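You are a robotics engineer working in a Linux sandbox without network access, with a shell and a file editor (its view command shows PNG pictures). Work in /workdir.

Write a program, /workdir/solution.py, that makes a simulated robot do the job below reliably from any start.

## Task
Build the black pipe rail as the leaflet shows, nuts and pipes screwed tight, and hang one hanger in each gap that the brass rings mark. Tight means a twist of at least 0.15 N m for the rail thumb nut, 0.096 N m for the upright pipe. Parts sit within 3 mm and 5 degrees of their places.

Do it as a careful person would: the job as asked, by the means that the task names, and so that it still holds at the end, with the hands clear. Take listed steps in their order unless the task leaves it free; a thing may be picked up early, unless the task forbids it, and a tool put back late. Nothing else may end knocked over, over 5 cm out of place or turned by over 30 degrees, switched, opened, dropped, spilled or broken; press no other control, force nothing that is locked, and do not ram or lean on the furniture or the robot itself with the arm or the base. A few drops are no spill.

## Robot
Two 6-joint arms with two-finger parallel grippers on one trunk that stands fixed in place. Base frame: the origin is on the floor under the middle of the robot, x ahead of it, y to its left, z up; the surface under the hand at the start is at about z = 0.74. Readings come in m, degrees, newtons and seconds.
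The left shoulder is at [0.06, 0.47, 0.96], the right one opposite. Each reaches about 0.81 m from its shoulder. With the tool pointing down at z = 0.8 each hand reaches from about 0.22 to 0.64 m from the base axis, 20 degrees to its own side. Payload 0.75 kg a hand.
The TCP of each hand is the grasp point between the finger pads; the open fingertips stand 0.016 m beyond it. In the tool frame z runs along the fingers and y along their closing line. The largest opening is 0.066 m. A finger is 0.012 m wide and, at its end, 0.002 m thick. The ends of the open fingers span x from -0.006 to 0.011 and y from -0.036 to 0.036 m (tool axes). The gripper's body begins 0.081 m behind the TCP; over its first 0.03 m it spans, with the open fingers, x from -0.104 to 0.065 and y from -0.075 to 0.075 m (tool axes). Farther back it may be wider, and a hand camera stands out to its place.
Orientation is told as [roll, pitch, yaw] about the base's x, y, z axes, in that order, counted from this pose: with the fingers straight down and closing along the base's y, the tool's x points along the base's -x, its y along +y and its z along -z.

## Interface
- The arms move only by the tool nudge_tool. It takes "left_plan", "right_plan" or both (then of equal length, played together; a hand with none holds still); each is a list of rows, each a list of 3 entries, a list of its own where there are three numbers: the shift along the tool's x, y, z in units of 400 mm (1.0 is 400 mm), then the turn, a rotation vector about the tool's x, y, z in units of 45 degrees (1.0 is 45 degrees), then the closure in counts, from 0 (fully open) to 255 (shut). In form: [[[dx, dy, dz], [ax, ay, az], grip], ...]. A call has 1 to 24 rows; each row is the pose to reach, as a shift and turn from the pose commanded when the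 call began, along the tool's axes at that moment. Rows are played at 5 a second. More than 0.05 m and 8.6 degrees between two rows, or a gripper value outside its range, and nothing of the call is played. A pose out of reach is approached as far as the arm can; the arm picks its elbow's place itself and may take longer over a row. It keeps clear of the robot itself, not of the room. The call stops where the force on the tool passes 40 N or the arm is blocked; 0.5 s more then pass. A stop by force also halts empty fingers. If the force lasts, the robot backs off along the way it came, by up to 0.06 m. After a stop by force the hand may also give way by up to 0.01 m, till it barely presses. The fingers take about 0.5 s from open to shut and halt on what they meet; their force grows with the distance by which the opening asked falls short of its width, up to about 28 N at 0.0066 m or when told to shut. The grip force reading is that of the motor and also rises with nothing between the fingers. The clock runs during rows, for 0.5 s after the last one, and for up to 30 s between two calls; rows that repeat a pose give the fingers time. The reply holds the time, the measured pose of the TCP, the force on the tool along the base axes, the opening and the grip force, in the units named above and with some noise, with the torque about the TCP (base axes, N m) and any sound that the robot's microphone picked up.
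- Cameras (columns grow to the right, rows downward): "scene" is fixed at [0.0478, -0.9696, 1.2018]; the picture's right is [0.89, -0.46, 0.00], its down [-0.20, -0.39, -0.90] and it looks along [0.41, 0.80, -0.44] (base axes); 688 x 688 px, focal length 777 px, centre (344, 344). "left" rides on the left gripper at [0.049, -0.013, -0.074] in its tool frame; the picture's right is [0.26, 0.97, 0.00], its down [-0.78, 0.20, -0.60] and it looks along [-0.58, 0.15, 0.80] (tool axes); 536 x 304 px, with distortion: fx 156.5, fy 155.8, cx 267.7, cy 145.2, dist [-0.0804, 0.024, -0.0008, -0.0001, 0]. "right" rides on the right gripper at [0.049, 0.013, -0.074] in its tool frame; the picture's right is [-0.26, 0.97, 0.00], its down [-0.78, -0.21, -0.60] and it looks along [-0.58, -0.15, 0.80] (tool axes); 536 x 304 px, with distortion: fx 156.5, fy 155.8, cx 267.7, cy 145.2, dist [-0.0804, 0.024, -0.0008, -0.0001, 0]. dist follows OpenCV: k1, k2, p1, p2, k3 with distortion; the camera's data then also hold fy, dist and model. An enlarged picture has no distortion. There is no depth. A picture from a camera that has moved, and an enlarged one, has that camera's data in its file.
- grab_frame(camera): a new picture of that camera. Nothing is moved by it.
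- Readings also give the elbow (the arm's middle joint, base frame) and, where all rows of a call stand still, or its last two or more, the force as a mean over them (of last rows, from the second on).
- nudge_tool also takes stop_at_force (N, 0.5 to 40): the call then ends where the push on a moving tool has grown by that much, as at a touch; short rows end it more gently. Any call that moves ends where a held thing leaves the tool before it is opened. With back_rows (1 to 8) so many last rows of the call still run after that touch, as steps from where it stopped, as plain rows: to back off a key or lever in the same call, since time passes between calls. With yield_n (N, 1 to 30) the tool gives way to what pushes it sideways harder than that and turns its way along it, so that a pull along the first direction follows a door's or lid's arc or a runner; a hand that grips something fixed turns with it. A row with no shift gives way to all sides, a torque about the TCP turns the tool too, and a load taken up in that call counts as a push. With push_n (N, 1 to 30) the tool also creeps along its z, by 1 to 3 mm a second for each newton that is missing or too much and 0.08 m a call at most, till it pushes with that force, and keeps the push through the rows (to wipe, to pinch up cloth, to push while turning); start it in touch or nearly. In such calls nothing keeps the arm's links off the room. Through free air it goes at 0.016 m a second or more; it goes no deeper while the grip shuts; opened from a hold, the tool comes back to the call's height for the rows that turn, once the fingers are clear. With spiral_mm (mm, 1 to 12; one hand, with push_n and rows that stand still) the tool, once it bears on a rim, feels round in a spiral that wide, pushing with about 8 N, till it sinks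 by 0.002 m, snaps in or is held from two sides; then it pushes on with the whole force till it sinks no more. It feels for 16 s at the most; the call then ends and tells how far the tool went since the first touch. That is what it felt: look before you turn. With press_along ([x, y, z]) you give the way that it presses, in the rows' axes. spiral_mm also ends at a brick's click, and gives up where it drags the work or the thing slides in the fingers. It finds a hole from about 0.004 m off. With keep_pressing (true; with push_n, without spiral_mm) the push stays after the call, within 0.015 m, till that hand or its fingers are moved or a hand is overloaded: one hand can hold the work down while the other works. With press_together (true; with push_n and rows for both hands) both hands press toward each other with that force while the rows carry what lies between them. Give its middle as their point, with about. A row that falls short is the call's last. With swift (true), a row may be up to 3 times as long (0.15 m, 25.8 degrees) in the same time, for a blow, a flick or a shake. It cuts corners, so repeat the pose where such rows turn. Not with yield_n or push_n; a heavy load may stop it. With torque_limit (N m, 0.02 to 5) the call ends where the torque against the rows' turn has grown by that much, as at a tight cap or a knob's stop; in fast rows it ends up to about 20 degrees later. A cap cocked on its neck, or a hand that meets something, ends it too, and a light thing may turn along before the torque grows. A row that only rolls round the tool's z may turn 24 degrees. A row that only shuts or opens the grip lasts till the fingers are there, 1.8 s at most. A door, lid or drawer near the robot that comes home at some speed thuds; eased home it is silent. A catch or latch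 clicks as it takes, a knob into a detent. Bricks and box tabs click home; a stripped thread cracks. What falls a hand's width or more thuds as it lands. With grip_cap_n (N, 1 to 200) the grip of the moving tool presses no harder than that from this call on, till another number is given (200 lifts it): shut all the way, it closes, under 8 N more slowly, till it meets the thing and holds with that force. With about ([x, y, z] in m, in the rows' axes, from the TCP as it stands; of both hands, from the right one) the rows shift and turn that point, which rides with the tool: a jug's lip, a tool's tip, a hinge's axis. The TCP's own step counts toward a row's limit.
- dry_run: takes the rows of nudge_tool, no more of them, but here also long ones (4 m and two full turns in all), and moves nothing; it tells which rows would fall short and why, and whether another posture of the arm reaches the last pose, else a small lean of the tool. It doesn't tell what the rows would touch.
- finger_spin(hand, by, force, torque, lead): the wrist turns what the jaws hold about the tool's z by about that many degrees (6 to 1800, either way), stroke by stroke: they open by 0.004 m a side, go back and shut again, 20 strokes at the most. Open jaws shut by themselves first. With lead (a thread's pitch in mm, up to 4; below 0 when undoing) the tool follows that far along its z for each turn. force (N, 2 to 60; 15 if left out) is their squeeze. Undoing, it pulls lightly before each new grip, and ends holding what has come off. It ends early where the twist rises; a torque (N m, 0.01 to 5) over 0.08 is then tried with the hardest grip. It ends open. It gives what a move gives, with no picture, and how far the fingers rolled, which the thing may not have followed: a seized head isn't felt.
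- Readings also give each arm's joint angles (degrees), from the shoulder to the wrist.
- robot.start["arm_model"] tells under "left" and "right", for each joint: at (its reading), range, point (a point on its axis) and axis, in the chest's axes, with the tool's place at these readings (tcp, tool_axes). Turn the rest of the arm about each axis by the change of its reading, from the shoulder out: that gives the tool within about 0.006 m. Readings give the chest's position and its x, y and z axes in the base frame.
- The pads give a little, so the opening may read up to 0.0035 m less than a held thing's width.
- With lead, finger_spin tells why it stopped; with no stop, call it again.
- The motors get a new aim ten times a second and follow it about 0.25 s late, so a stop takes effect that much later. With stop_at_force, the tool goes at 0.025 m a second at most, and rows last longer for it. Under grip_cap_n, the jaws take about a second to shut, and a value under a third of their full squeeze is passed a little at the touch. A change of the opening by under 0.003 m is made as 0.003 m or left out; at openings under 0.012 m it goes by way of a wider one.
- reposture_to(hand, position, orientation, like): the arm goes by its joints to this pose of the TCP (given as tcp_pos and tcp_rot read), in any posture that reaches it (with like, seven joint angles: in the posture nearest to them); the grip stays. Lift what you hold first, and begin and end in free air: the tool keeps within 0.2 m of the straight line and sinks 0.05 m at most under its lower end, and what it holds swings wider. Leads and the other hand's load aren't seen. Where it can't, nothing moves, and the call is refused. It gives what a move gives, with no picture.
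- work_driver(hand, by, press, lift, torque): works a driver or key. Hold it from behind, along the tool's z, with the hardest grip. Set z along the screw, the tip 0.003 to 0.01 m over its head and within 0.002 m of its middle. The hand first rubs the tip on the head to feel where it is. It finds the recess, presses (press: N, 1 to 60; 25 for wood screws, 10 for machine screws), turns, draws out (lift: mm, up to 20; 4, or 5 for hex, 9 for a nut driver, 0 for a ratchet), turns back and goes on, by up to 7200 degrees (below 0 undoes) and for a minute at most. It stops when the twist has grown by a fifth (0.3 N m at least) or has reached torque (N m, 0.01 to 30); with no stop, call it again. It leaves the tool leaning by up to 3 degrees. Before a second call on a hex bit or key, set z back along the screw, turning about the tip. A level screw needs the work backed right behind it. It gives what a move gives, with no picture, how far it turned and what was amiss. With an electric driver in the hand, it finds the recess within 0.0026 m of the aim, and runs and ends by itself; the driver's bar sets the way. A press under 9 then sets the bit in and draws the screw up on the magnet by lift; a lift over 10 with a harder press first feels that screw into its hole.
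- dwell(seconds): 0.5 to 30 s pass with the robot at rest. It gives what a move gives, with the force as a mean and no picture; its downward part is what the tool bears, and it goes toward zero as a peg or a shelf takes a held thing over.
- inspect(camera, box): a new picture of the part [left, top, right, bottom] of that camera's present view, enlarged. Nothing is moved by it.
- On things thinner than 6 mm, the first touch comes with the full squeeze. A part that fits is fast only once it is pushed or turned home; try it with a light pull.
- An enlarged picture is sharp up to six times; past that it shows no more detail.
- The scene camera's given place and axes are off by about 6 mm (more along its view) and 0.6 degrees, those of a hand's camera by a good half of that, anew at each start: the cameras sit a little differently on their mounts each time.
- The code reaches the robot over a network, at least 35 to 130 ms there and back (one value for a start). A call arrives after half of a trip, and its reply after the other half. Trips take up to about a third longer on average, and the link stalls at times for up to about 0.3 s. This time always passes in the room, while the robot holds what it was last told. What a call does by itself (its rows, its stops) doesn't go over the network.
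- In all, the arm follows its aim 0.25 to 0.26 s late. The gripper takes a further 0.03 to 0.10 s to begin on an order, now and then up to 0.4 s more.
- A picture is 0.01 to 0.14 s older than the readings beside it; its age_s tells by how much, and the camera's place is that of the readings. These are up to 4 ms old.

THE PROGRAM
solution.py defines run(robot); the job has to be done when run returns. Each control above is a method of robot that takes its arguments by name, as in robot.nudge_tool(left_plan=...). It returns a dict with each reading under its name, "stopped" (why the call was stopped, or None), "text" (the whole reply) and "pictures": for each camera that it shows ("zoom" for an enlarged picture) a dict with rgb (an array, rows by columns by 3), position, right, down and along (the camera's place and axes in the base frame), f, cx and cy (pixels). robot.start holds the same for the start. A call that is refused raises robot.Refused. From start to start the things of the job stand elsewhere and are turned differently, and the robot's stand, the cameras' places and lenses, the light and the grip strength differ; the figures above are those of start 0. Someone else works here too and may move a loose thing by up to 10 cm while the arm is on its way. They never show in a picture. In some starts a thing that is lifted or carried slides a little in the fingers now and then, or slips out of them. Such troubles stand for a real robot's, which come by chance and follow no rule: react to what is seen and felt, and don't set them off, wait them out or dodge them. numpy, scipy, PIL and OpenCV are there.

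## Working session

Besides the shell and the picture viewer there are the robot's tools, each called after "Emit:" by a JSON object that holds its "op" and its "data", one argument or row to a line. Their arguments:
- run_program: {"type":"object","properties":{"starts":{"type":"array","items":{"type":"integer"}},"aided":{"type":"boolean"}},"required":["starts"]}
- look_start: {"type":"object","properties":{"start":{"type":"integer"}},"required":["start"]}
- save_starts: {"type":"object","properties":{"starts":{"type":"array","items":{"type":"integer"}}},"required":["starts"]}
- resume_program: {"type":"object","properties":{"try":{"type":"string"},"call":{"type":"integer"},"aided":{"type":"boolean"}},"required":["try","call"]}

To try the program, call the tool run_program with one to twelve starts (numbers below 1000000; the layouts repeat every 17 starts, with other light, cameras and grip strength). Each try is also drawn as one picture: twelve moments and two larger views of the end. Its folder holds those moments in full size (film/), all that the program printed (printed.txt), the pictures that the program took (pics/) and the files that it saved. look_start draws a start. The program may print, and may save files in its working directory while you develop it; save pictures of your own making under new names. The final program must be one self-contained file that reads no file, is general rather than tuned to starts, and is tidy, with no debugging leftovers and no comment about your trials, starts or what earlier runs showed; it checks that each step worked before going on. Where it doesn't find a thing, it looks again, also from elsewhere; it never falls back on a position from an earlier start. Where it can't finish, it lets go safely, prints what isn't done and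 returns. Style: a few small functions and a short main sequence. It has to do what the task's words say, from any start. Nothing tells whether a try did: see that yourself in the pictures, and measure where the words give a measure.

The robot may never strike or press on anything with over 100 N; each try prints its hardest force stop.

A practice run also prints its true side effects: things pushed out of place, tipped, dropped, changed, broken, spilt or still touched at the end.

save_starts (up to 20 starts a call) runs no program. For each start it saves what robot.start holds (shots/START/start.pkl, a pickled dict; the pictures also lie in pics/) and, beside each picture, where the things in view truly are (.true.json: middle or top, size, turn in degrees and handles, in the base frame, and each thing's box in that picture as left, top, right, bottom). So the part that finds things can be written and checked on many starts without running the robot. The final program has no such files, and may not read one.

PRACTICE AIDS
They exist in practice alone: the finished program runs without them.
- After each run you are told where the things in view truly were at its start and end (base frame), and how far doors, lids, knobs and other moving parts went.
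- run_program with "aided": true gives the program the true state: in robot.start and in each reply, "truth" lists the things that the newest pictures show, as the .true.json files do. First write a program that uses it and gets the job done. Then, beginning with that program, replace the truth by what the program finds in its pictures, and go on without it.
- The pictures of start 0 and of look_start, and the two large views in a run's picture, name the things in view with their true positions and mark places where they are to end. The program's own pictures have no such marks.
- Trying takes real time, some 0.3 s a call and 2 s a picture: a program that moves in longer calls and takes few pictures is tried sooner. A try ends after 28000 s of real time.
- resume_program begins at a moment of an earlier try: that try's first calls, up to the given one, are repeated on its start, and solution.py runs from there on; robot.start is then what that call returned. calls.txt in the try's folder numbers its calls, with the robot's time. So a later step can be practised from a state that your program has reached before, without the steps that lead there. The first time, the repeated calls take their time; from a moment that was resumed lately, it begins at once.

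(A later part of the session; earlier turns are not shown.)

Emit:
{"op": "run_program", "data": {
  "starts": [253,254,260,261,262,263,264,265,266,267,268,269]
}}

```text
start 253: the program ran to its end; ended at 3917 s after 3169 calls; force stops 0; side effects: none; picture: runs/076_start253/film.png
truly, at the start (base frame, m): oak base middle [0.43, -0.1, 0.761], turned -90.0 degrees; pipe flange middle [0.369, -0.352, 0.752], turned -86.0 degrees; brass collar middle [0.457, -0.345, 0.754], turned -86.0 degrees; pipe flange middle [0.376, -0.444, 0.752], turned -86.0 degrees; brass collar middle [0.494, -0.43, 0.754], turned 99.0 degrees; oak brace middle [0.429, -0.512, 0.763], turned 4.0 degrees; top rail middle [0.463, 0.37, 0.763], turned 25.0 degrees; small hanger middle [0.309, 0.188, 0.796], turned 1.0 degrees; small hanger middle [0.343, 0.188, 0.796], turned 1.0 degrees; small hanger middle [0.377, 0.189, 0.796], turned 1.0 degrees; small hanger middle [0.411, 0.189, 0.796], turned 1.0 degrees; small hanger middle [0.445, 0.19, 0.796], turned 1.0 degrees; small hanger middle [0.479, 0.191, 0.796], turned 1.0 degrees; rail thumb nut middle [0.272, -0.422, 0.754], turned -87.0 degrees; rail thumb nut middle [0.294, -0.382, 0.754], turned -86.0 degrees; upright pipe middle [0.531, -0.34, 0.819], turned -86.0 degrees
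truly, at the end (base frame, m): oak base middle [0.419, -0.132, 0.761], turned 20.0 degrees; pipe flange middle [0.537, -0.09, 0.77], turned -160.0 degrees; brass collar middle [0.538, -0.09, 0.789], turned -84.0 degrees; pipe flange middle [0.301, -0.175, 0.77], turned -160.0 degrees; brass collar middle [0.301, -0.175, 0.789], turned -154.0 degrees; oak brace middle [0.42, -0.131, 0.804], turned 20.0 degrees; top rail middle [0.419, -0.134, 0.924], turned 20.0 degrees; small hanger middle [0.496, -0.107, 0.894], turned 20.0 degrees; small hanger middle [0.465, -0.118, 0.894], turned 20.0 degrees; small hanger middle [0.437, -0.128, 0.894], turned 20.0 degrees; small hanger middle [0.406, -0.139, 0.894], turned 20.0 degrees; small hanger middle [0.375, -0.15, 0.894], turned 20.0 degrees; small hanger middle [0.344, -0.161, 0.894], turned 20.0 degrees; rail thumb nut middle [0.292, -0.148, 0.777], turned -60.0 degrees; rail thumb nut middle [0.546, -0.117, 0.777], turned -26.0 degrees; upright pipe middle [0.537, -0.09, 0.842], turned -75.0 degrees
Trouble with a thumb nut at 1352 s: the nut is no longer where it was
Trouble with a pipe at 2367 s: the pipe does not go in
Trouble with a collar at 2819 s: the right hand is held up
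Trouble with a collar at 2899 s: the right hand is held up
Trouble with the brace at 3170 s: stopped in row 5 (right hand): the held thing left the tool
Done.

start 254: the program ran to its end; ended at 2171 s after 1708 calls; force stops 0; side effects: none; picture: runs/076_start254/film.png
truly, at the start (base frame, m): oak base middle [0.388, -0.199, 0.761], turned 7.0 degrees; pipe flange middle [0.318, -0.445, 0.752], turned -94.0 degrees; brass collar middle [0.274, -0.326, 0.75], turned 136.0 degrees; pipe flange middle [0.312, -0.537, 0.752], turned -94.0 degrees; brass collar middle [0.392, -0.446, 0.754], turned -83.0 degrees; oak brace middle [0.355, -0.612, 0.763], turned -4.0 degrees; top rail middle [0.38, 0.206, 0.765], turned -2.0 degrees; small hanger middle [0.251, 0.092, 0.796], turned -2.0 degrees; small hanger middle [0.285, 0.091, 0.796], turned -2.0 degrees; small hanger middle [0.319, 0.09, 0.796], turned -2.0 degrees; small hanger middle [0.353, 0.089, 0.796], turned -2.0 degrees; small hanger middle [0.387, 0.088, 0.796], turned -2.0 degrees; small hanger middle [0.421, 0.087, 0.796], turned -2.0 degrees; rail thumb nut middle [0.243, -0.421, 0.754], turned -94.0 degrees; rail thumb nut middle [0.226, -0.324, 0.75], turned 83.0 degrees; upright pipe middle [0.481, -0.457, 0.819], turned -94.0 degrees
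truly, at the end (base frame, m): oak base middle [0.396, -0.143, 0.761], turned 17.0 degrees; pipe flange middle [0.516, -0.108, 0.77], turned -163.0 degrees; brass collar middle [0.515, -0.108, 0.789], turned -130.0 degrees; pipe flange middle [0.276, -0.18, 0.77], turned 17.0 degrees; brass collar middle [0.277, -0.18, 0.789], turned 25.0 degrees; oak brace middle [0.397, -0.142, 0.804], turned 17.0 degrees; top rail middle [0.396, -0.145, 0.924], turned 17.0 degrees; small hanger middle [0.319, -0.168, 0.894], turned 17.0 degrees; small hanger middle [0.474, -0.122, 0.894], turned 17.0 degrees; small hanger middle [0.443, -0.132, 0.894], turned 17.0 degrees; small hanger middle [0.412, -0.141, 0.894], turned 17.0 degrees; small hanger middle [0.381, -0.15, 0.894], turned 17.0 degrees; small hanger middle [0.352, -0.159, 0.894], turned 17.0 degrees; rail thumb nut middle [0.524, -0.134, 0.777], turned 6.0 degrees; rail thumb nut middle [0.508, -0.081, 0.777], turned 19.0 degrees; upright pipe middle [0.516, -0.108, 0.842], turned -48.0 degrees
Done.

start 260: the program ran to its end; ended at 2447 s after 1958 calls; force stops 0; side effects: none; picture: runs/076_start260/film.png
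truly, at the start (base frame, m): oak base middle [0.413, -0.065, 0.761], turned -13.0 degrees; pipe flange middle [0.381, -0.354, 0.752], turned -93.0 degrees; brass collar middle [0.458, -0.352, 0.754], turned -175.0 degrees; pipe flange middle [0.376, -0.446, 0.752], turned -93.0 degrees; brass collar middle [0.464, -0.45, 0.754], turned -93.0 degrees; oak brace middle [0.421, -0.52, 0.763], turned -3.0 degrees; top rail middle [0.42, 0.36, 0.763], turned 16.0 degrees; small hanger middle [0.299, 0.188, 0.796], turned 3.0 degrees; small hanger middle [0.333, 0.19, 0.796], turned 3.0 degrees; small hanger middle [0.367, 0.192, 0.796], turned 3.0 degrees; small hanger middle [0.401, 0.193, 0.796], turned 3.0 degrees; small hanger middle [0.435, 0.195, 0.796], turned 3.0 degrees; small hanger middle [0.469, 0.197, 0.796], turned 3.0 degrees; rail thumb nut middle [0.286, -0.323, 0.754], turned -65.0 degrees; rail thumb nut middle [0.303, -0.374, 0.754], turned -93.0 degrees; upright pipe middle [0.544, -0.362, 0.819], turned -93.0 degrees
truly, at the end (base frame, m): oak base middle [0.425, -0.128, 0.761], turned 13.0 degrees; pipe flange middle [0.547, -0.1, 0.77], turned -167.0 degrees; brass collar middle [0.547, -0.1, 0.789], turned -165.0 degrees; pipe flange middle [0.303, -0.156, 0.77], turned -167.0 degrees; brass collar middle [0.303, -0.157, 0.789], turned -94.0 degrees; oak brace middle [0.426, -0.127, 0.804], turned 13.0 degrees; top rail middle [0.425, -0.129, 0.924], turned 13.0 degrees; small hanger middle [0.502, -0.112, 0.894], turned 13.0 degrees; small hanger middle [0.471, -0.119, 0.894], turned 13.0 degrees; small hanger middle [0.439, -0.127, 0.894], turned 13.0 degrees; small hanger middle [0.41, -0.133, 0.894], turned 13.0 degrees; small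 hanger middle [0.378, -0.141, 0.894], turned 13.0 degrees; small hanger middle [0.347, -0.148, 0.894], turned 13.0 degrees; rail thumb nut middle [0.54, -0.072, 0.777], turned -30.0 degrees; rail thumb nut middle [0.553, -0.127, 0.777], turned -68.0 degrees; upright pipe middle [0.547, -0.1, 0.842], turned -63.0 degrees
Trouble with a collar at 1677 s: stopped in row 5 (right hand): the held thing left the tool
Done.

start 261: the program ran to its end; ended at 3115 s after 2509 calls; force stops 1, the hardest at 40 N; side effects: none; picture: runs/076_start261/film.png
truly, at the start (base frame, m): oak base middle [0.483, -0.152, 0.761], turned 69.0 degrees; pipe flange middle [0.41, -0.404, 0.752], turned -89.0 degrees; brass collar middle [0.528, -0.439, 0.754], turned -88.0 degrees; pipe flange middle [0.412, -0.496, 0.752], turned -89.0 degrees; brass collar middle [0.5, -0.494, 0.754], turned -89.0 degrees; oak brace middle [0.462, -0.567, 0.763], turned 1.0 degrees; top rail middle [0.478, 0.266, 0.765], turned -1.0 degrees; small hanger middle [0.35, 0.151, 0.796], turned -1.0 degrees; small hanger middle [0.384, 0.15, 0.796], turned -1.0 degrees; small hanger middle [0.418, 0.149, 0.796], turned -1.0 degrees; small hanger middle [0.452, 0.148, 0.796], turned -1.0 degrees; small hanger middle [0.486, 0.147, 0.796], turned -1.0 degrees; small hanger middle [0.52, 0.147, 0.796], turned -1.0 degrees; rail thumb nut middle [0.333, -0.387, 0.754], turned -89.0 degrees; rail thumb nut middle [0.334, -0.43, 0.754], turned -89.0 degrees; upright pipe middle [0.573, -0.401, 0.819], turned -89.0 degrees
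truly, at the end (base frame, m): oak base middle [0.464, -0.105, 0.761], turned 27.0 degrees; pipe flange middle [0.576, -0.048, 0.77], turned -153.0 degrees; brass collar middle [0.576, -0.048, 0.789], turned -32.0 degrees; pipe flange middle [0.353, -0.162, 0.77], turned 27.0 degrees; brass collar middle [0.353, -0.163, 0.789], turned -17.0 degrees; oak brace middle [0.464, -0.104, 0.804], turned 27.0 degrees; top rail middle [0.464, -0.106, 0.924], turned 27.0 degrees; small hanger middle [0.537, -0.07, 0.894], turned 27.0 degrees; small hanger middle [0.507, -0.085, 0.894], turned 27.0 degrees; small hanger middle [0.48, -0.099, 0.894], turned 27.0 degrees; small hanger middle [0.451, -0.114, 0.894], turned 28.0 degrees; small hanger middle [0.421, -0.13, 0.894], turned 27.0 degrees; small hanger middle [0.392, -0.143, 0.894], turned 27.0 degrees; rail thumb nut middle [0.563, -0.024, 0.777], turned -52.0 degrees; rail thumb nut middle [0.589, -0.074, 0.777], turned -52.0 degrees; rail thumb nut middle [0.34, -0.136, 0.777], turned -59.0 degrees
Trouble with a pipe at 1810 s: the pipe does not go in
Done.

start 262: the program ran to its end; ended at 3768 s after 3249 calls; force stops 0; side effects: none; picture: runs/076_start262/film.png
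truly, at the start (base frame, m): oak base middle [0.53, -0.1, 0.761], turned -69.0 degrees; pipe flange middle [0.436, -0.353, 0.752], turned -91.0 degrees; brass collar middle [0.37, -0.238, 0.75], turned -109.0 degrees; pipe flange middle [0.433, -0.445, 0.752], turned -91.0 degrees; brass collar middle [0.549, -0.412, 0.754], turned -149.0 degrees; oak brace middle [0.479, -0.518, 0.763], turned -1.0 degrees; top rail middle [0.474, 0.315, 0.765], turned 1.0 degrees; small hanger middle [0.351, 0.195, 0.796], turned 1.0 degrees; small hanger middle [0.385, 0.196, 0.796], turned 1.0 degrees; small hanger middle [0.419, 0.196, 0.796], turned 1.0 degrees; small hanger middle [0.453, 0.197, 0.796], turned 1.0 degrees; small hanger middle [0.487, 0.198, 0.796], turned 1.0 degrees; small hanger middle [0.521, 0.198, 0.796], turned 1.0 degrees; rail thumb nut middle [0.325, -0.219, 0.75], turned 61.0 degrees; rail thumb nut middle [0.358, -0.375, 0.754], turned -91.0 degrees; upright pipe middle [0.598, -0.357, 0.819], turned -91.0 degrees
truly, at the end (base frame, m): oak base middle [0.447, -0.105, 0.761], turned 16.0 degrees; pipe flange middle [0.568, -0.072, 0.77], turned -164.0 degrees; brass collar middle [0.567, -0.071, 0.789], turned -153.0 degrees; pipe flange middle [0.326, -0.14, 0.77], turned -164.0 degrees; brass collar middle [0.327, -0.139, 0.789], turned -43.0 degrees; oak brace middle [0.447, -0.105, 0.804], turned 16.0 degrees; top rail middle [0.447, -0.107, 0.924], turned 16.0 degrees; small hanger middle [0.525, -0.086, 0.894], turned 16.0 degrees; small hanger middle [0.494, -0.095, 0.894], turned 16.0 degrees; small hanger middle [0.462, -0.104, 0.894], turned 16.0 degrees; small hanger middle [0.434, -0.111, 0.894], turned 16.0 degrees; small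 hanger middle [0.4, -0.121, 0.894], turned 15.0 degrees; small hanger middle [0.37, -0.129, 0.894], turned 15.0 degrees; rail thumb nut middle [0.575, -0.099, 0.777], turned 158.0 degrees; rail thumb nut middle [0.319, -0.112, 0.777], turned -54.0 degrees; upright pipe middle [0.568, -0.072, 0.842], turned -57.0 degrees
Trouble with a hanger at 3696 s: the base is not where it was
Done.

start 263: the program ran to its end; ended at 2756 s after 2146 calls; force stops 0; side effects: none; picture: runs/076_start263/film.png
truly, at the start (base frame, m): oak base middle [0.409, -0.084, 0.761], turned 9.0 degrees; pipe flange middle [0.364, -0.406, 0.752], turned -90.0 degrees; brass collar middle [0.505, -0.335, 0.75], turned -36.0 degrees; pipe flange middle [0.365, -0.498, 0.752], turned -90.0 degrees; brass collar middle [0.449, -0.471, 0.754], turned -34.0 degrees; oak brace middle [0.413, -0.57, 0.763], turned 0.0 degrees; top rail middle [0.399, 0.326, 0.763], turned 23.0 degrees; small hanger middle [0.292, 0.145, 0.796], turned -4.0 degrees; small hanger middle [0.326, 0.143, 0.796], turned -4.0 degrees; small hanger middle [0.36, 0.14, 0.796], turned -4.0 degrees; small hanger middle [0.394, 0.138, 0.796], turned -4.0 degrees; small hanger middle [0.428, 0.136, 0.796], turned -4.0 degrees; small hanger middle [0.462, 0.133, 0.796], turned -4.0 degrees; rail thumb nut middle [0.287, -0.388, 0.754], turned -90.0 degrees; rail thumb nut middle [0.287, -0.431, 0.754], turned -90.0 degrees; upright pipe middle [0.527, -0.405, 0.819], turned -90.0 degrees
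truly, at the end (base frame, m): oak base middle [0.416, -0.13, 0.761], turned 14.0 degrees; pipe flange middle [0.537, -0.099, 0.77], turned -166.0 degrees; brass collar middle [0.537, -0.1, 0.789], turned -36.0 degrees; pipe flange middle [0.294, -0.162, 0.77], turned 14.0 degrees; brass collar middle [0.294, -0.162, 0.789], turned 75.0 degrees; oak brace middle [0.416, -0.129, 0.804], turned 15.0 degrees; top rail middle [0.415, -0.132, 0.924], turned 15.0 degrees; small hanger middle [0.492, -0.112, 0.894], turned 15.0 degrees; small hanger middle [0.461, -0.12, 0.894], turned 15.0 degrees; small hanger middle [0.433, -0.128, 0.894], turned 15.0 degrees; small hanger middle [0.401, -0.136, 0.894], turned 15.0 degrees; small hanger middle [0.369, -0.144, 0.894], turned 15.0 degrees; small hanger middle [0.338, -0.153, 0.894], turned 14.0 degrees; rail thumb nut middle [0.544, -0.126, 0.777], turned -72.0 degrees; rail thumb nut middle [0.301, -0.188, 0.777], turned 159.0 degrees; upright pipe middle [0.537, -0.099, 0.842], turned -59.0 degrees
Trouble with a thumb nut at 839 s: stopped in row 5 (right hand): the held thing left the tool
Done.

start 264: the program ran to its end; ended at 2444 s after 1911 calls; force stops 0; side effects: none; picture: runs/076_start264/film.png
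truly, at the start (base frame, m): oak base middle [0.378, -0.07, 0.761], turned 26.0 degrees; pipe flange middle [0.326, -0.347, 0.752], turned -89.0 degrees; brass collar middle [0.416, -0.395, 0.754], turned 81.0 degrees; pipe flange middle [0.328, -0.439, 0.752], turned -89.0 degrees; brass collar middle [0.448, -0.321, 0.754], turned -53.0 degrees; oak brace middle [0.377, -0.51, 0.763], turned 1.0 degrees; top rail middle [0.37, 0.313, 0.765], turned 0.0 degrees; small hanger middle [0.245, 0.195, 0.796], turned 0.0 degrees; small hanger middle [0.279, 0.195, 0.796], turned 0.0 degrees; small hanger middle [0.313, 0.195, 0.796], turned 0.0 degrees; small hanger middle [0.347, 0.195, 0.796], turned 0.0 degrees; small hanger middle [0.381, 0.195, 0.796], turned 0.0 degrees; small hanger middle [0.415, 0.195, 0.796], turned 0.0 degrees; rail thumb nut middle [0.223, -0.252, 0.75], turned -121.0 degrees; rail thumb nut middle [0.231, -0.344, 0.754], turned -100.0 degrees; upright pipe middle [0.489, -0.344, 0.819], turned -89.0 degrees
truly, at the end (base frame, m): oak base middle [0.39, -0.149, 0.761], turned 16.0 degrees; pipe flange middle [0.51, -0.113, 0.77], turned -164.0 degrees; brass collar middle [0.269, -0.185, 0.789], turned 128.0 degrees; pipe flange middle [0.269, -0.185, 0.77], turned -164.0 degrees; brass collar middle [0.509, -0.113, 0.789], turned -25.0 degrees; oak brace middle [0.39, -0.148, 0.804], turned 17.0 degrees; top rail middle [0.39, -0.15, 0.924], turned 17.0 degrees; small hanger middle [0.468, -0.127, 0.894], turned 17.0 degrees; small hanger middle [0.434, -0.137, 0.894], turned 16.0 degrees; small hanger middle [0.405, -0.146, 0.894], turned 17.0 degrees; small hanger middle [0.375, -0.155, 0.894], turned 17.0 degrees; small hanger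 middle [0.343, -0.164, 0.894], turned 16.0 degrees; small hanger middle [0.313, -0.173, 0.894], turned 16.0 degrees; rail thumb nut middle [0.502, -0.087, 0.777], turned -50.0 degrees; rail thumb nut middle [0.518, -0.141, 0.777], turned 158.0 degrees; upright pipe middle [0.51, -0.113, 0.842], turned -56.0 degrees
Done.

start 265: the program ran to its end; ended at 2453 s after 1834 calls; force stops 0; side effects: none; picture: runs/076_start265/film.png
truly, at the start (base frame, m): oak base middle [0.416, -0.201, 0.761], turned -179.0 degrees; pipe flange middle [0.372, -0.45, 0.752], turned -90.0 degrees; brass collar middle [0.495, -0.448, 0.754], turned -176.0 degrees; pipe flange middle [0.372, -0.542, 0.752], turned -90.0 degrees; brass collar middle [0.472, -0.5, 0.754], turned 42.0 degrees; oak brace middle [0.42, -0.614, 0.763], turned 0.0 degrees; top rail middle [0.414, 0.225, 0.765], turned 3.0 degrees; small hanger middle [0.296, 0.101, 0.796], turned 3.0 degrees; small hanger middle [0.33, 0.103, 0.796], turned 3.0 degrees; small hanger middle [0.364, 0.104, 0.796], turned 3.0 degrees; small hanger middle [0.398, 0.106, 0.796], turned 3.0 degrees; small hanger middle [0.432, 0.108, 0.796], turned 3.0 degrees; small hanger middle [0.465, 0.11, 0.796], turned 3.0 degrees; rail thumb nut middle [0.295, -0.381, 0.75], turned -72.0 degrees; rail thumb nut middle [0.297, -0.331, 0.75], turned 135.0 degrees; upright pipe middle [0.535, -0.45, 0.819], turned -90.0 degrees
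truly, at the end (base frame, m): oak base middle [0.417, -0.114, 0.761], turned -164.0 degrees; pipe flange middle [0.538, -0.08, 0.77], turned -164.0 degrees; brass collar middle [0.538, -0.08, 0.789], turned -158.0 degrees; pipe flange middle [0.297, -0.148, 0.77], turned 15.0 degrees; brass collar middle [0.296, -0.149, 0.789], turned 146.0 degrees; oak brace middle [0.416, -0.113, 0.804], turned 16.0 degrees; top rail middle [0.417, -0.115, 0.924], turned 16.0 degrees; small hanger middle [0.498, -0.093, 0.894], turned 16.0 degrees; small hanger middle [0.466, -0.102, 0.894], turned 16.0 degrees; small hanger middle [0.434, -0.111, 0.894], turned 16.0 degrees; small hanger middle [0.403, -0.12, 0.894], turned 16.0 degrees; small hanger middle [0.372, -0.129, 0.894], turned 15.0 degrees; small hanger middle [0.341, -0.137, 0.894], turned 16.0 degrees; rail thumb nut middle [0.545, -0.107, 0.777], turned 5.0 degrees; rail thumb nut middle [0.53, -0.053, 0.777], turned -168.0 degrees; upright pipe middle [0.538, -0.08, 0.842], turned -51.0 degrees
Done.

start 266: the program ran to its end; ended at 2630 s after 2082 calls; force stops 0; side effects: none; picture: runs/076_start266/film.png
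truly, at the start (base frame, m): oak base middle [0.391, -0.106, 0.761], turned -84.0 degrees; pipe flange middle [0.327, -0.355, 0.752], turned -92.0 degrees; brass collar middle [0.267, -0.281, 0.75], turned 89.0 degrees; pipe flange middle [0.323, -0.447, 0.752], turned -92.0 degrees; brass collar middle [0.42, -0.423, 0.754], turned -82.0 degrees; oak brace middle [0.368, -0.521, 0.763], turned -2.0 degrees; top rail middle [0.365, 0.314, 0.765], turned 3.0 degrees; small hanger middle [0.246, 0.19, 0.796], turned 3.0 degrees; small hanger middle [0.279, 0.192, 0.796], turned 3.0 degrees; small hanger middle [0.313, 0.194, 0.796], turned 3.0 degrees; small hanger middle [0.347, 0.195, 0.796], turned 3.0 degrees; small hanger middle [0.381, 0.197, 0.796], turned 3.0 degrees; small hanger middle [0.415, 0.199, 0.796], turned 3.0 degrees; rail thumb nut middle [0.251, -0.333, 0.754], turned -92.0 degrees; rail thumb nut middle [0.249, -0.376, 0.754], turned -92.0 degrees; upright pipe middle [0.49, -0.362, 0.819], turned -92.0 degrees
truly, at the end (base frame, m): oak base middle [0.396, -0.085, 0.761], turned 17.0 degrees; pipe flange middle [0.516, -0.049, 0.77], turned -162.0 degrees; brass collar middle [0.516, -0.048, 0.789], turned 89.0 degrees; pipe flange middle [0.277, -0.122, 0.77], turned -163.0 degrees; brass collar middle [0.277, -0.121, 0.789], turned -20.0 degrees; oak brace middle [0.397, -0.084, 0.804], turned 17.0 degrees; top rail middle [0.397, -0.086, 0.924], turned 17.0 degrees; small hanger middle [0.474, -0.063, 0.894], turned 17.0 degrees; small hanger middle [0.443, -0.072, 0.894], turned 17.0 degrees; small hanger middle [0.412, -0.082, 0.894], turned 17.0 degrees; small hanger middle [0.382, -0.091, 0.894], turned 17.0 degrees; small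 hanger middle [0.35, -0.101, 0.894], turned 17.0 degrees; small hanger middle [0.32, -0.11, 0.894], turned 17.0 degrees; rail thumb nut middle [0.524, -0.075, 0.777], turned -37.0 degrees; rail thumb nut middle [0.269, -0.095, 0.777], turned -153.0 degrees; upright pipe middle [0.516, -0.049, 0.842], turned -59.0 degrees
Trouble with sliding the base within the right hand's reach at 310 s: stopped in row 1 (right hand): the held thing left the tool
Done.

start 267: the program ran to its end; ended at 2194 s after 1745 calls; force stops 1, the hardest at 40 N; side effects: none; picture: runs/076_start267/film.png
truly, at the start (base frame, m): oak base middle [0.419, -0.165, 0.761], turned -175.0 degrees; pipe flange middle [0.372, -0.4, 0.752], turned -90.0 degrees; brass collar middle [0.495, -0.496, 0.754], turned 138.0 degrees; pipe flange middle [0.372, -0.492, 0.752], turned -90.0 degrees; brass collar middle [0.468, -0.449, 0.754], turned -67.0 degrees; oak brace middle [0.42, -0.564, 0.763], turned 0.0 degrees; top rail middle [0.42, 0.263, 0.765], turned 0.0 degrees; small hanger middle [0.295, 0.145, 0.796], turned 0.0 degrees; small hanger middle [0.329, 0.145, 0.796], turned 0.0 degrees; small hanger middle [0.363, 0.145, 0.796], turned 0.0 degrees; small hanger middle [0.397, 0.145, 0.796], turned 0.0 degrees; small hanger middle [0.431, 0.145, 0.796], turned 0.0 degrees; small hanger middle [0.465, 0.145, 0.796], turned 0.0 degrees; rail thumb nut middle [0.295, -0.381, 0.754], turned -90.0 degrees; rail thumb nut middle [0.276, -0.293, 0.75], turned 172.0 degrees; upright pipe middle [0.535, -0.4, 0.819], turned -90.0 degrees
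truly, at the end (base frame, m): oak base middle [0.404, -0.13, 0.761], turned -168.0 degrees; pipe flange middle [0.526, -0.104, 0.77], turned -168.0 degrees; brass collar middle [0.281, -0.155, 0.789], turned -150.0 degrees; pipe flange middle [0.281, -0.156, 0.77], turned 12.0 degrees; brass collar middle [0.526, -0.104, 0.789], turned -66.0 degrees; oak brace middle [0.404, -0.129, 0.804], turned 12.0 degrees; top rail middle [0.403, -0.131, 0.924], turned 12.0 degrees; small hanger middle [0.482, -0.115, 0.894], turned 12.0 degrees; small hanger middle [0.45, -0.122, 0.894], turned 12.0 degrees; small hanger middle [0.419, -0.128, 0.894], turned 12.0 degrees; small hanger middle [0.388, -0.135, 0.894], turned 12.0 degrees; small hanger middle [0.355, -0.142, 0.894], turned 12.0 degrees; small hanger middle [0.325, -0.148, 0.894], turned 12.0 degrees; rail thumb nut middle [0.532, -0.131, 0.777], turned -23.0 degrees; rail thumb nut middle [0.52, -0.077, 0.777], turned -165.0 degrees; upright pipe middle [0.526, -0.104, 0.842], turned -46.0 degrees
Done.

start 268: the program ran to its end; ended at 2488 s after 1962 calls; force stops 0; side effects: none; picture: runs/076_start268/film.png
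truly, at the start (base frame, m): oak base middle [0.406, -0.104, 0.761], turned -83.0 degrees; pipe flange middle [0.339, -0.354, 0.752], turned -90.0 degrees; brass collar middle [0.448, -0.352, 0.754], turned 39.0 degrees; pipe flange middle [0.338, -0.446, 0.752], turned -90.0 degrees; brass collar middle [0.413, -0.424, 0.754], turned 111.0 degrees; oak brace middle [0.386, -0.518, 0.763], turned 0.0 degrees; top rail middle [0.38, 0.319, 0.765], turned -2.0 degrees; small hanger middle [0.251, 0.206, 0.796], turned -2.0 degrees; small hanger middle [0.284, 0.204, 0.796], turned -2.0 degrees; small hanger middle [0.318, 0.203, 0.796], turned -2.0 degrees; small hanger middle [0.352, 0.202, 0.796], turned -2.0 degrees; small hanger middle [0.386, 0.201, 0.796], turned -2.0 degrees; small hanger middle [0.42, 0.2, 0.796], turned -2.0 degrees; rail thumb nut middle [0.262, -0.334, 0.754], turned -90.0 degrees; rail thumb nut middle [0.256, -0.288, 0.75], turned -163.0 degrees; upright pipe middle [0.502, -0.355, 0.819], turned -90.0 degrees
truly, at the end (base frame, m): oak base middle [0.402, -0.12, 0.761], turned 13.0 degrees; pipe flange middle [0.524, -0.093, 0.77], turned -167.0 degrees; brass collar middle [0.523, -0.093, 0.789], turned 37.0 degrees; pipe flange middle [0.279, -0.147, 0.77], turned -167.0 degrees; brass collar middle [0.279, -0.147, 0.789], turned -146.0 degrees; oak brace middle [0.401, -0.119, 0.804], turned 13.0 degrees; top rail middle [0.401, -0.121, 0.924], turned 13.0 degrees; small hanger middle [0.48, -0.105, 0.894], turned 13.0 degrees; small hanger middle [0.449, -0.111, 0.894], turned 13.0 degrees; small hanger middle [0.419, -0.118, 0.894], turned 13.0 degrees; small hanger middle [0.385, -0.126, 0.894], turned 13.0 degrees;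 small hanger middle [0.355, -0.132, 0.894], turned 13.0 degrees; small hanger middle [0.323, -0.14, 0.894], turned 12.0 degrees; rail thumb nut middle [0.53, -0.12, 0.777], turned -92.0 degrees; rail thumb nut middle [0.518, -0.065, 0.777], turned -149.0 degrees; upright pipe middle [0.524, -0.093, 0.842], turned -60.0 degrees
Done.

start 269: the program ran to its end; ended at 2707 s after 2000 calls; force stops 0; side effects: none; picture: runs/076_start269/film.png
truly, at the start (base frame, m): oak base middle [0.478, -0.091, 0.761], turned -84.0 degrees; pipe flange middle [0.381, -0.345, 0.752], turned -88.0 degrees; brass collar middle [0.489, -0.351, 0.754], turned -5.0 degrees; pipe flange middle [0.384, -0.437, 0.752], turned -88.0 degrees; brass collar middle [0.457, -0.42, 0.754], turned 114.0 degrees; oak brace middle [0.435, -0.507, 0.763], turned 2.0 degrees; top rail middle [0.435, 0.319, 0.765], turned 0.0 degrees; small hanger middle [0.311, 0.2, 0.796], turned 0.0 degrees; small hanger middle [0.345, 0.2, 0.796], turned 0.0 degrees; small hanger middle [0.379, 0.2, 0.796], turned 0.0 degrees; small hanger middle [0.413, 0.201, 0.796], turned 0.0 degrees; small hanger middle [0.447, 0.201, 0.796], turned 0.0 degrees; small hanger middle [0.481, 0.201, 0.796], turned 0.0 degrees; rail thumb nut middle [0.304, -0.328, 0.754], turned -88.0 degrees; rail thumb nut middle [0.271, -0.218, 0.75], turned -76.0 degrees; upright pipe middle [0.544, -0.339, 0.819], turned -88.0 degrees
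truly, at the end (base frame, m): oak base middle [0.405, -0.117, 0.761], turned 10.0 degrees; pipe flange middle [0.528, -0.096, 0.77], turned -170.0 degrees; brass collar middle [0.528, -0.095, 0.789], turned 22.0 degrees; pipe flange middle [0.282, -0.139, 0.77], turned -170.0 degrees; brass collar middle [0.282, -0.139, 0.789], turned 170.0 degrees; oak brace middle [0.406, -0.116, 0.804], turned 10.0 degrees; top rail middle [0.405, -0.119, 0.924], turned 10.0 degrees; small hanger middle [0.483, -0.105, 0.894], turned 10.0 degrees; small hanger middle [0.452, -0.11, 0.894], turned 10.0 degrees; small hanger middle [0.419, -0.116, 0.894], turned 10.0 degrees; small hanger middle [0.388, -0.122, 0.894], turned 10.0 degrees; small hanger middle [0.355, -0.128, 0.894], turned 9.0 degrees; small hanger middle [0.325, -0.133, 0.894], turned 9.0 degrees; rail thumb nut middle [0.533, -0.122, 0.777], turned -50.0 degrees; rail thumb nut middle [0.524, -0.067, 0.777], turned -40.0 degrees; upright pipe middle [0.528, -0.096, 0.842], turned -62.0 degrees
Done.
```

```bash
cd /workdir; ls runs/076_start260 runs/076_start260/film; grep -n "finger_spin" runs/076_start260/calls.txt | cut -c1-260 | head -40; sed -n '/^def screw/,/^def fit_part/p' solution.py | head -150
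```

```text
runs/076_start260:
calls.txt
film
film.png
pics
printed.txt
solution.py

runs/076_start260/film:
00_0s.png
01_49s.png
02_139s.png
03_224s.png
04_351s.png
05_542s.png
06_844s.png
07_1046s.png
08_1290s.png
09_1592s.png
10_2172s.png
11_2447s.png
def screw(job, name, T, place):
    """Turns the part at T in, stroke by stroke, until it takes well over its twist. Nuts are drawn back to hold the base in place."""
    arm, running, peaks, wrist = job.right, [], [], -165
    T[2, 3] = min(T[2, 3], (job.base @ place)[2, 3] + THREAD)
    for _ in range(24):
        T = regrip(arm, name, T, wrist)
        if not peaks:
            drift = (T - job.anchor @ place)[:2, 3] * (name == "nut" and len(running) > 0)
            arm.step(pose(*-unit(drift) * min(norm(drift), 4 * MM), -2 * MM) @ arm.tool, leading=0)
        if peaks or arm.roll(120 - arm.angles[5], 14, torque_limit=0.06):
            peak = wring(arm, 4 if peaks else 6) - np.mean(running + [0.13])
            peaks = peaks + [peak] if peak > 0.05 else []
        else:
            running.append(arm.twist)
        T[:2, 3] = arm.tool[:2, 3]
        if len(peaks) > 3 or len(peaks) > 1 and max(peaks) > 1.3 * HANDLING[name].torque:
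            return
        crosswise = arm.angles[5] + yaw_of(inv(job.base) @ arm.tool @ DOWN) - 105
        wrist = (crosswise + 165) % 180 - 165 if peaks else -165
    raise Trouble(f"the {name} does not get tight")


def part_at(job, name, place):
    """Looks from above for a part on its place. Gives its pose, or None."""
    arm = job.right
    refit_base(job, pictures_of_ends(job, SHAPES[name].at(inv(arm.tool) @ job.base @ place)), place)
    T, share = sight(arm, SHAPES[name], job.base @ place, 4, load=job.screen(), spread=(1, 1, 3, 3, 3, 2))
    return T if share > 0.45 else None


def seated(job, place, T):
    off = to_vector(inv(job.base @ place) @ T)
    return norm(off[:2]) < 3 * MM and abs(off[2]) < 4 * MM and norm(off[3:5]) < 5 * DEG


def fit_part(job, name, place):
```

View /workdir/runs/076_start260/film.png

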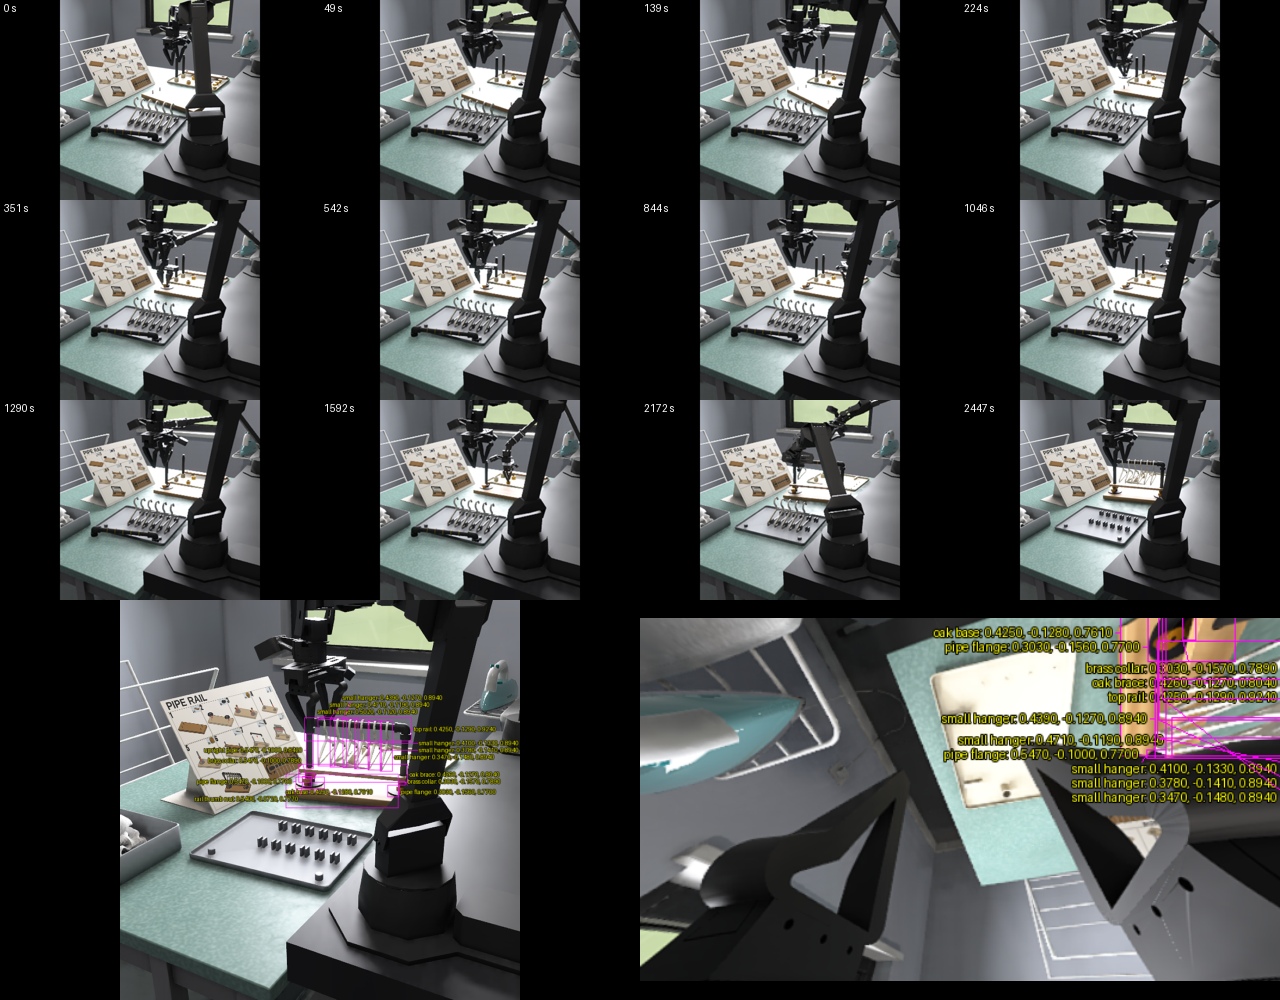

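```bash
cd /workdir/dev; cat > t53.py <<'E'
import glob,cv2,numpy as np,sys
def sheet(starts,out):
    rows=[]
    for s in starts:
        z=sorted(glob.glob(f'/workdir/runs/076_start{s}/pics/*zoom*.png'),key=lambda f:int(f.split('/')[-1].split('_')[0]))
        row=[]
        for f in z[-4:]:
            im=cv2.imread(f); k=min(380/im.shape[1],300/im.shape[0]); im=cv2.resize(im,None,fx=k,fy=k,interpolation=cv2.INTER_AREA); c=np.zeros((302,382,3),np.uint8); c[:im.shape[0],:im.shape[1]]=im
            cv2.putText(c,str(s),(4,18),0,.6,(0,255,255),2); row.append(c)
        rows.append(np.hstack(row))
    cv2.imwrite(out,np.vstack(rows))
sheet([253,254,260,261],'/workdir/tmp/e1.png'); sheet([262,263,264,265],'/workdir/tmp/e2.png'); sheet([266,267,268,269],'/workdir/tmp/e3.png')
D={253:((.419,-.134,20),[(.496,-.107),(.465,-.118),(.437,-.128),(.406,-.139),(.375,-.15),(.344,-.161)]),
254:((.396,-.145,17),[(.319,-.168),(.474,-.122),(.443,-.132),(.412,-.141),(.381,-.15),(.352,-.159)]),
260:((.425,-.129,13),[(.502,-.112),(.471,-.119),(.439,-.127),(.41,-.133),(.378,-.141),(.347,-.148)]),
261:((.464,-.106,27),[(.537,-.07),(.507,-.085),(.48,-.099),(.451,-.114),(.421,-.13),(.392,-.143)]),
262:((.447,-.107,16),[(.525,-.086),(.494,-.095),(.462,-.104),(.434,-.111),(.4,-.121),(.37,-.129)]),
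263:((.415,-.132,15),[(.492,-.112),(.461,-.12),(.433,-.128),(.401,-.136),(.369,-.144),(.338,-.153)]),
264:((.39,-.15,17),[(.468,-.127),(.434,-.137),(.405,-.146),(.375,-.155),(.343,-.164),(.313,-.173)]),
265:((.417,-.115,16),[(.498,-.093),(.466,-.102),(.434,-.111),(.403,-.12),(.372,-.129),(.341,-.137)]),
266:((.397,-.086,17),[(.474,-.063),(.443,-.072),(.412,-.082),(.382,-.091),(.35,-.101),(.32,-.11)]),
267:((.403,-.131,12),[(.482,-.115),(.45,-.122),(.419,-.128),(.388,-.135),(.355,-.142),(.325,-.148)]),
268:((.401,-.121,13),[(.48,-.105),(.449,-.111),(.419,-.118),(.385,-.126),(.355,-.132),(.323,-.14)]),
269:((.405,-.119,10),[(.483,-.105),(.452,-.11),(.419,-.116),(.388,-.122),(.355,-.128),(.325,-.133)])}
for s,((x,y,a),H) in D.items():
    print(s,np.sort((np.array(H)-(x,y))@[np.cos(np.radians(a)),np.sin(np.radians(a))]*1e3).round())
E
python t53.py; sed -n 700,712p ../runs/076_start260/calls.txt | cut -c1-250; sed -n '/^def wring/,/^def screw/p' ../solution.py
```

```text
253 [-80. -47. -14.  19.  49.  82.]
254 [-80. -46. -16.  16.  49.  81.]
260 [-80. -48. -16.  14.  47.  79.]
261 [-81. -49. -15.  17.  48.  81.]
262 [-80. -49. -14.  15.  48.  81.]
263 [-80. -48. -15.  18.  48.  80.]
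264 [-80. -49. -16.  16.  46.  81.]
265 [-79. -47. -15.  17.  51.  84.]
266 [-81. -49. -16.  16.  48.  80.]
267 [-80. -49. -16.  16.  48.  81.]
268 [-80. -47. -17.  18.  49.  81.]
269 [-81. -51. -17.  14.  48.  79.]
700 999.3 s nudge_tool
701 1000.0 s nudge_tool
702 1000.8 s nudge_tool
703 1001.5 s nudge_tool
704 1002.3 s nudge_tool
705 1003.2 s nudge_tool
706 1004.6 s nudge_tool
707 1005.6 s dwell
708 1005.7 s inspect
709 1005.8 s inspect
710 1007.0 s dry_run
711 1007.9 s nudge_tool
712 1009.5 s nudge_tool
def wring(arm, steps):
    """Turns on in small steps while the fingers slip, but not till they walk off. Gives the second highest twist."""
    arm.step(above(arm.tool, -1), leading=0)
    start, gap, twists = arm.tool[:2, 3], arm.gap, []
    while len(twists) < 2 or len(twists) < steps and norm(arm.tool[:2, 3] - start) < 2 * MM and arm.gap > gap - 1 * MM:
        arm.roll(6)
        twists.append(arm.twist)
    return sorted(twists)[-2]


def screw(job, name, T, place):
```

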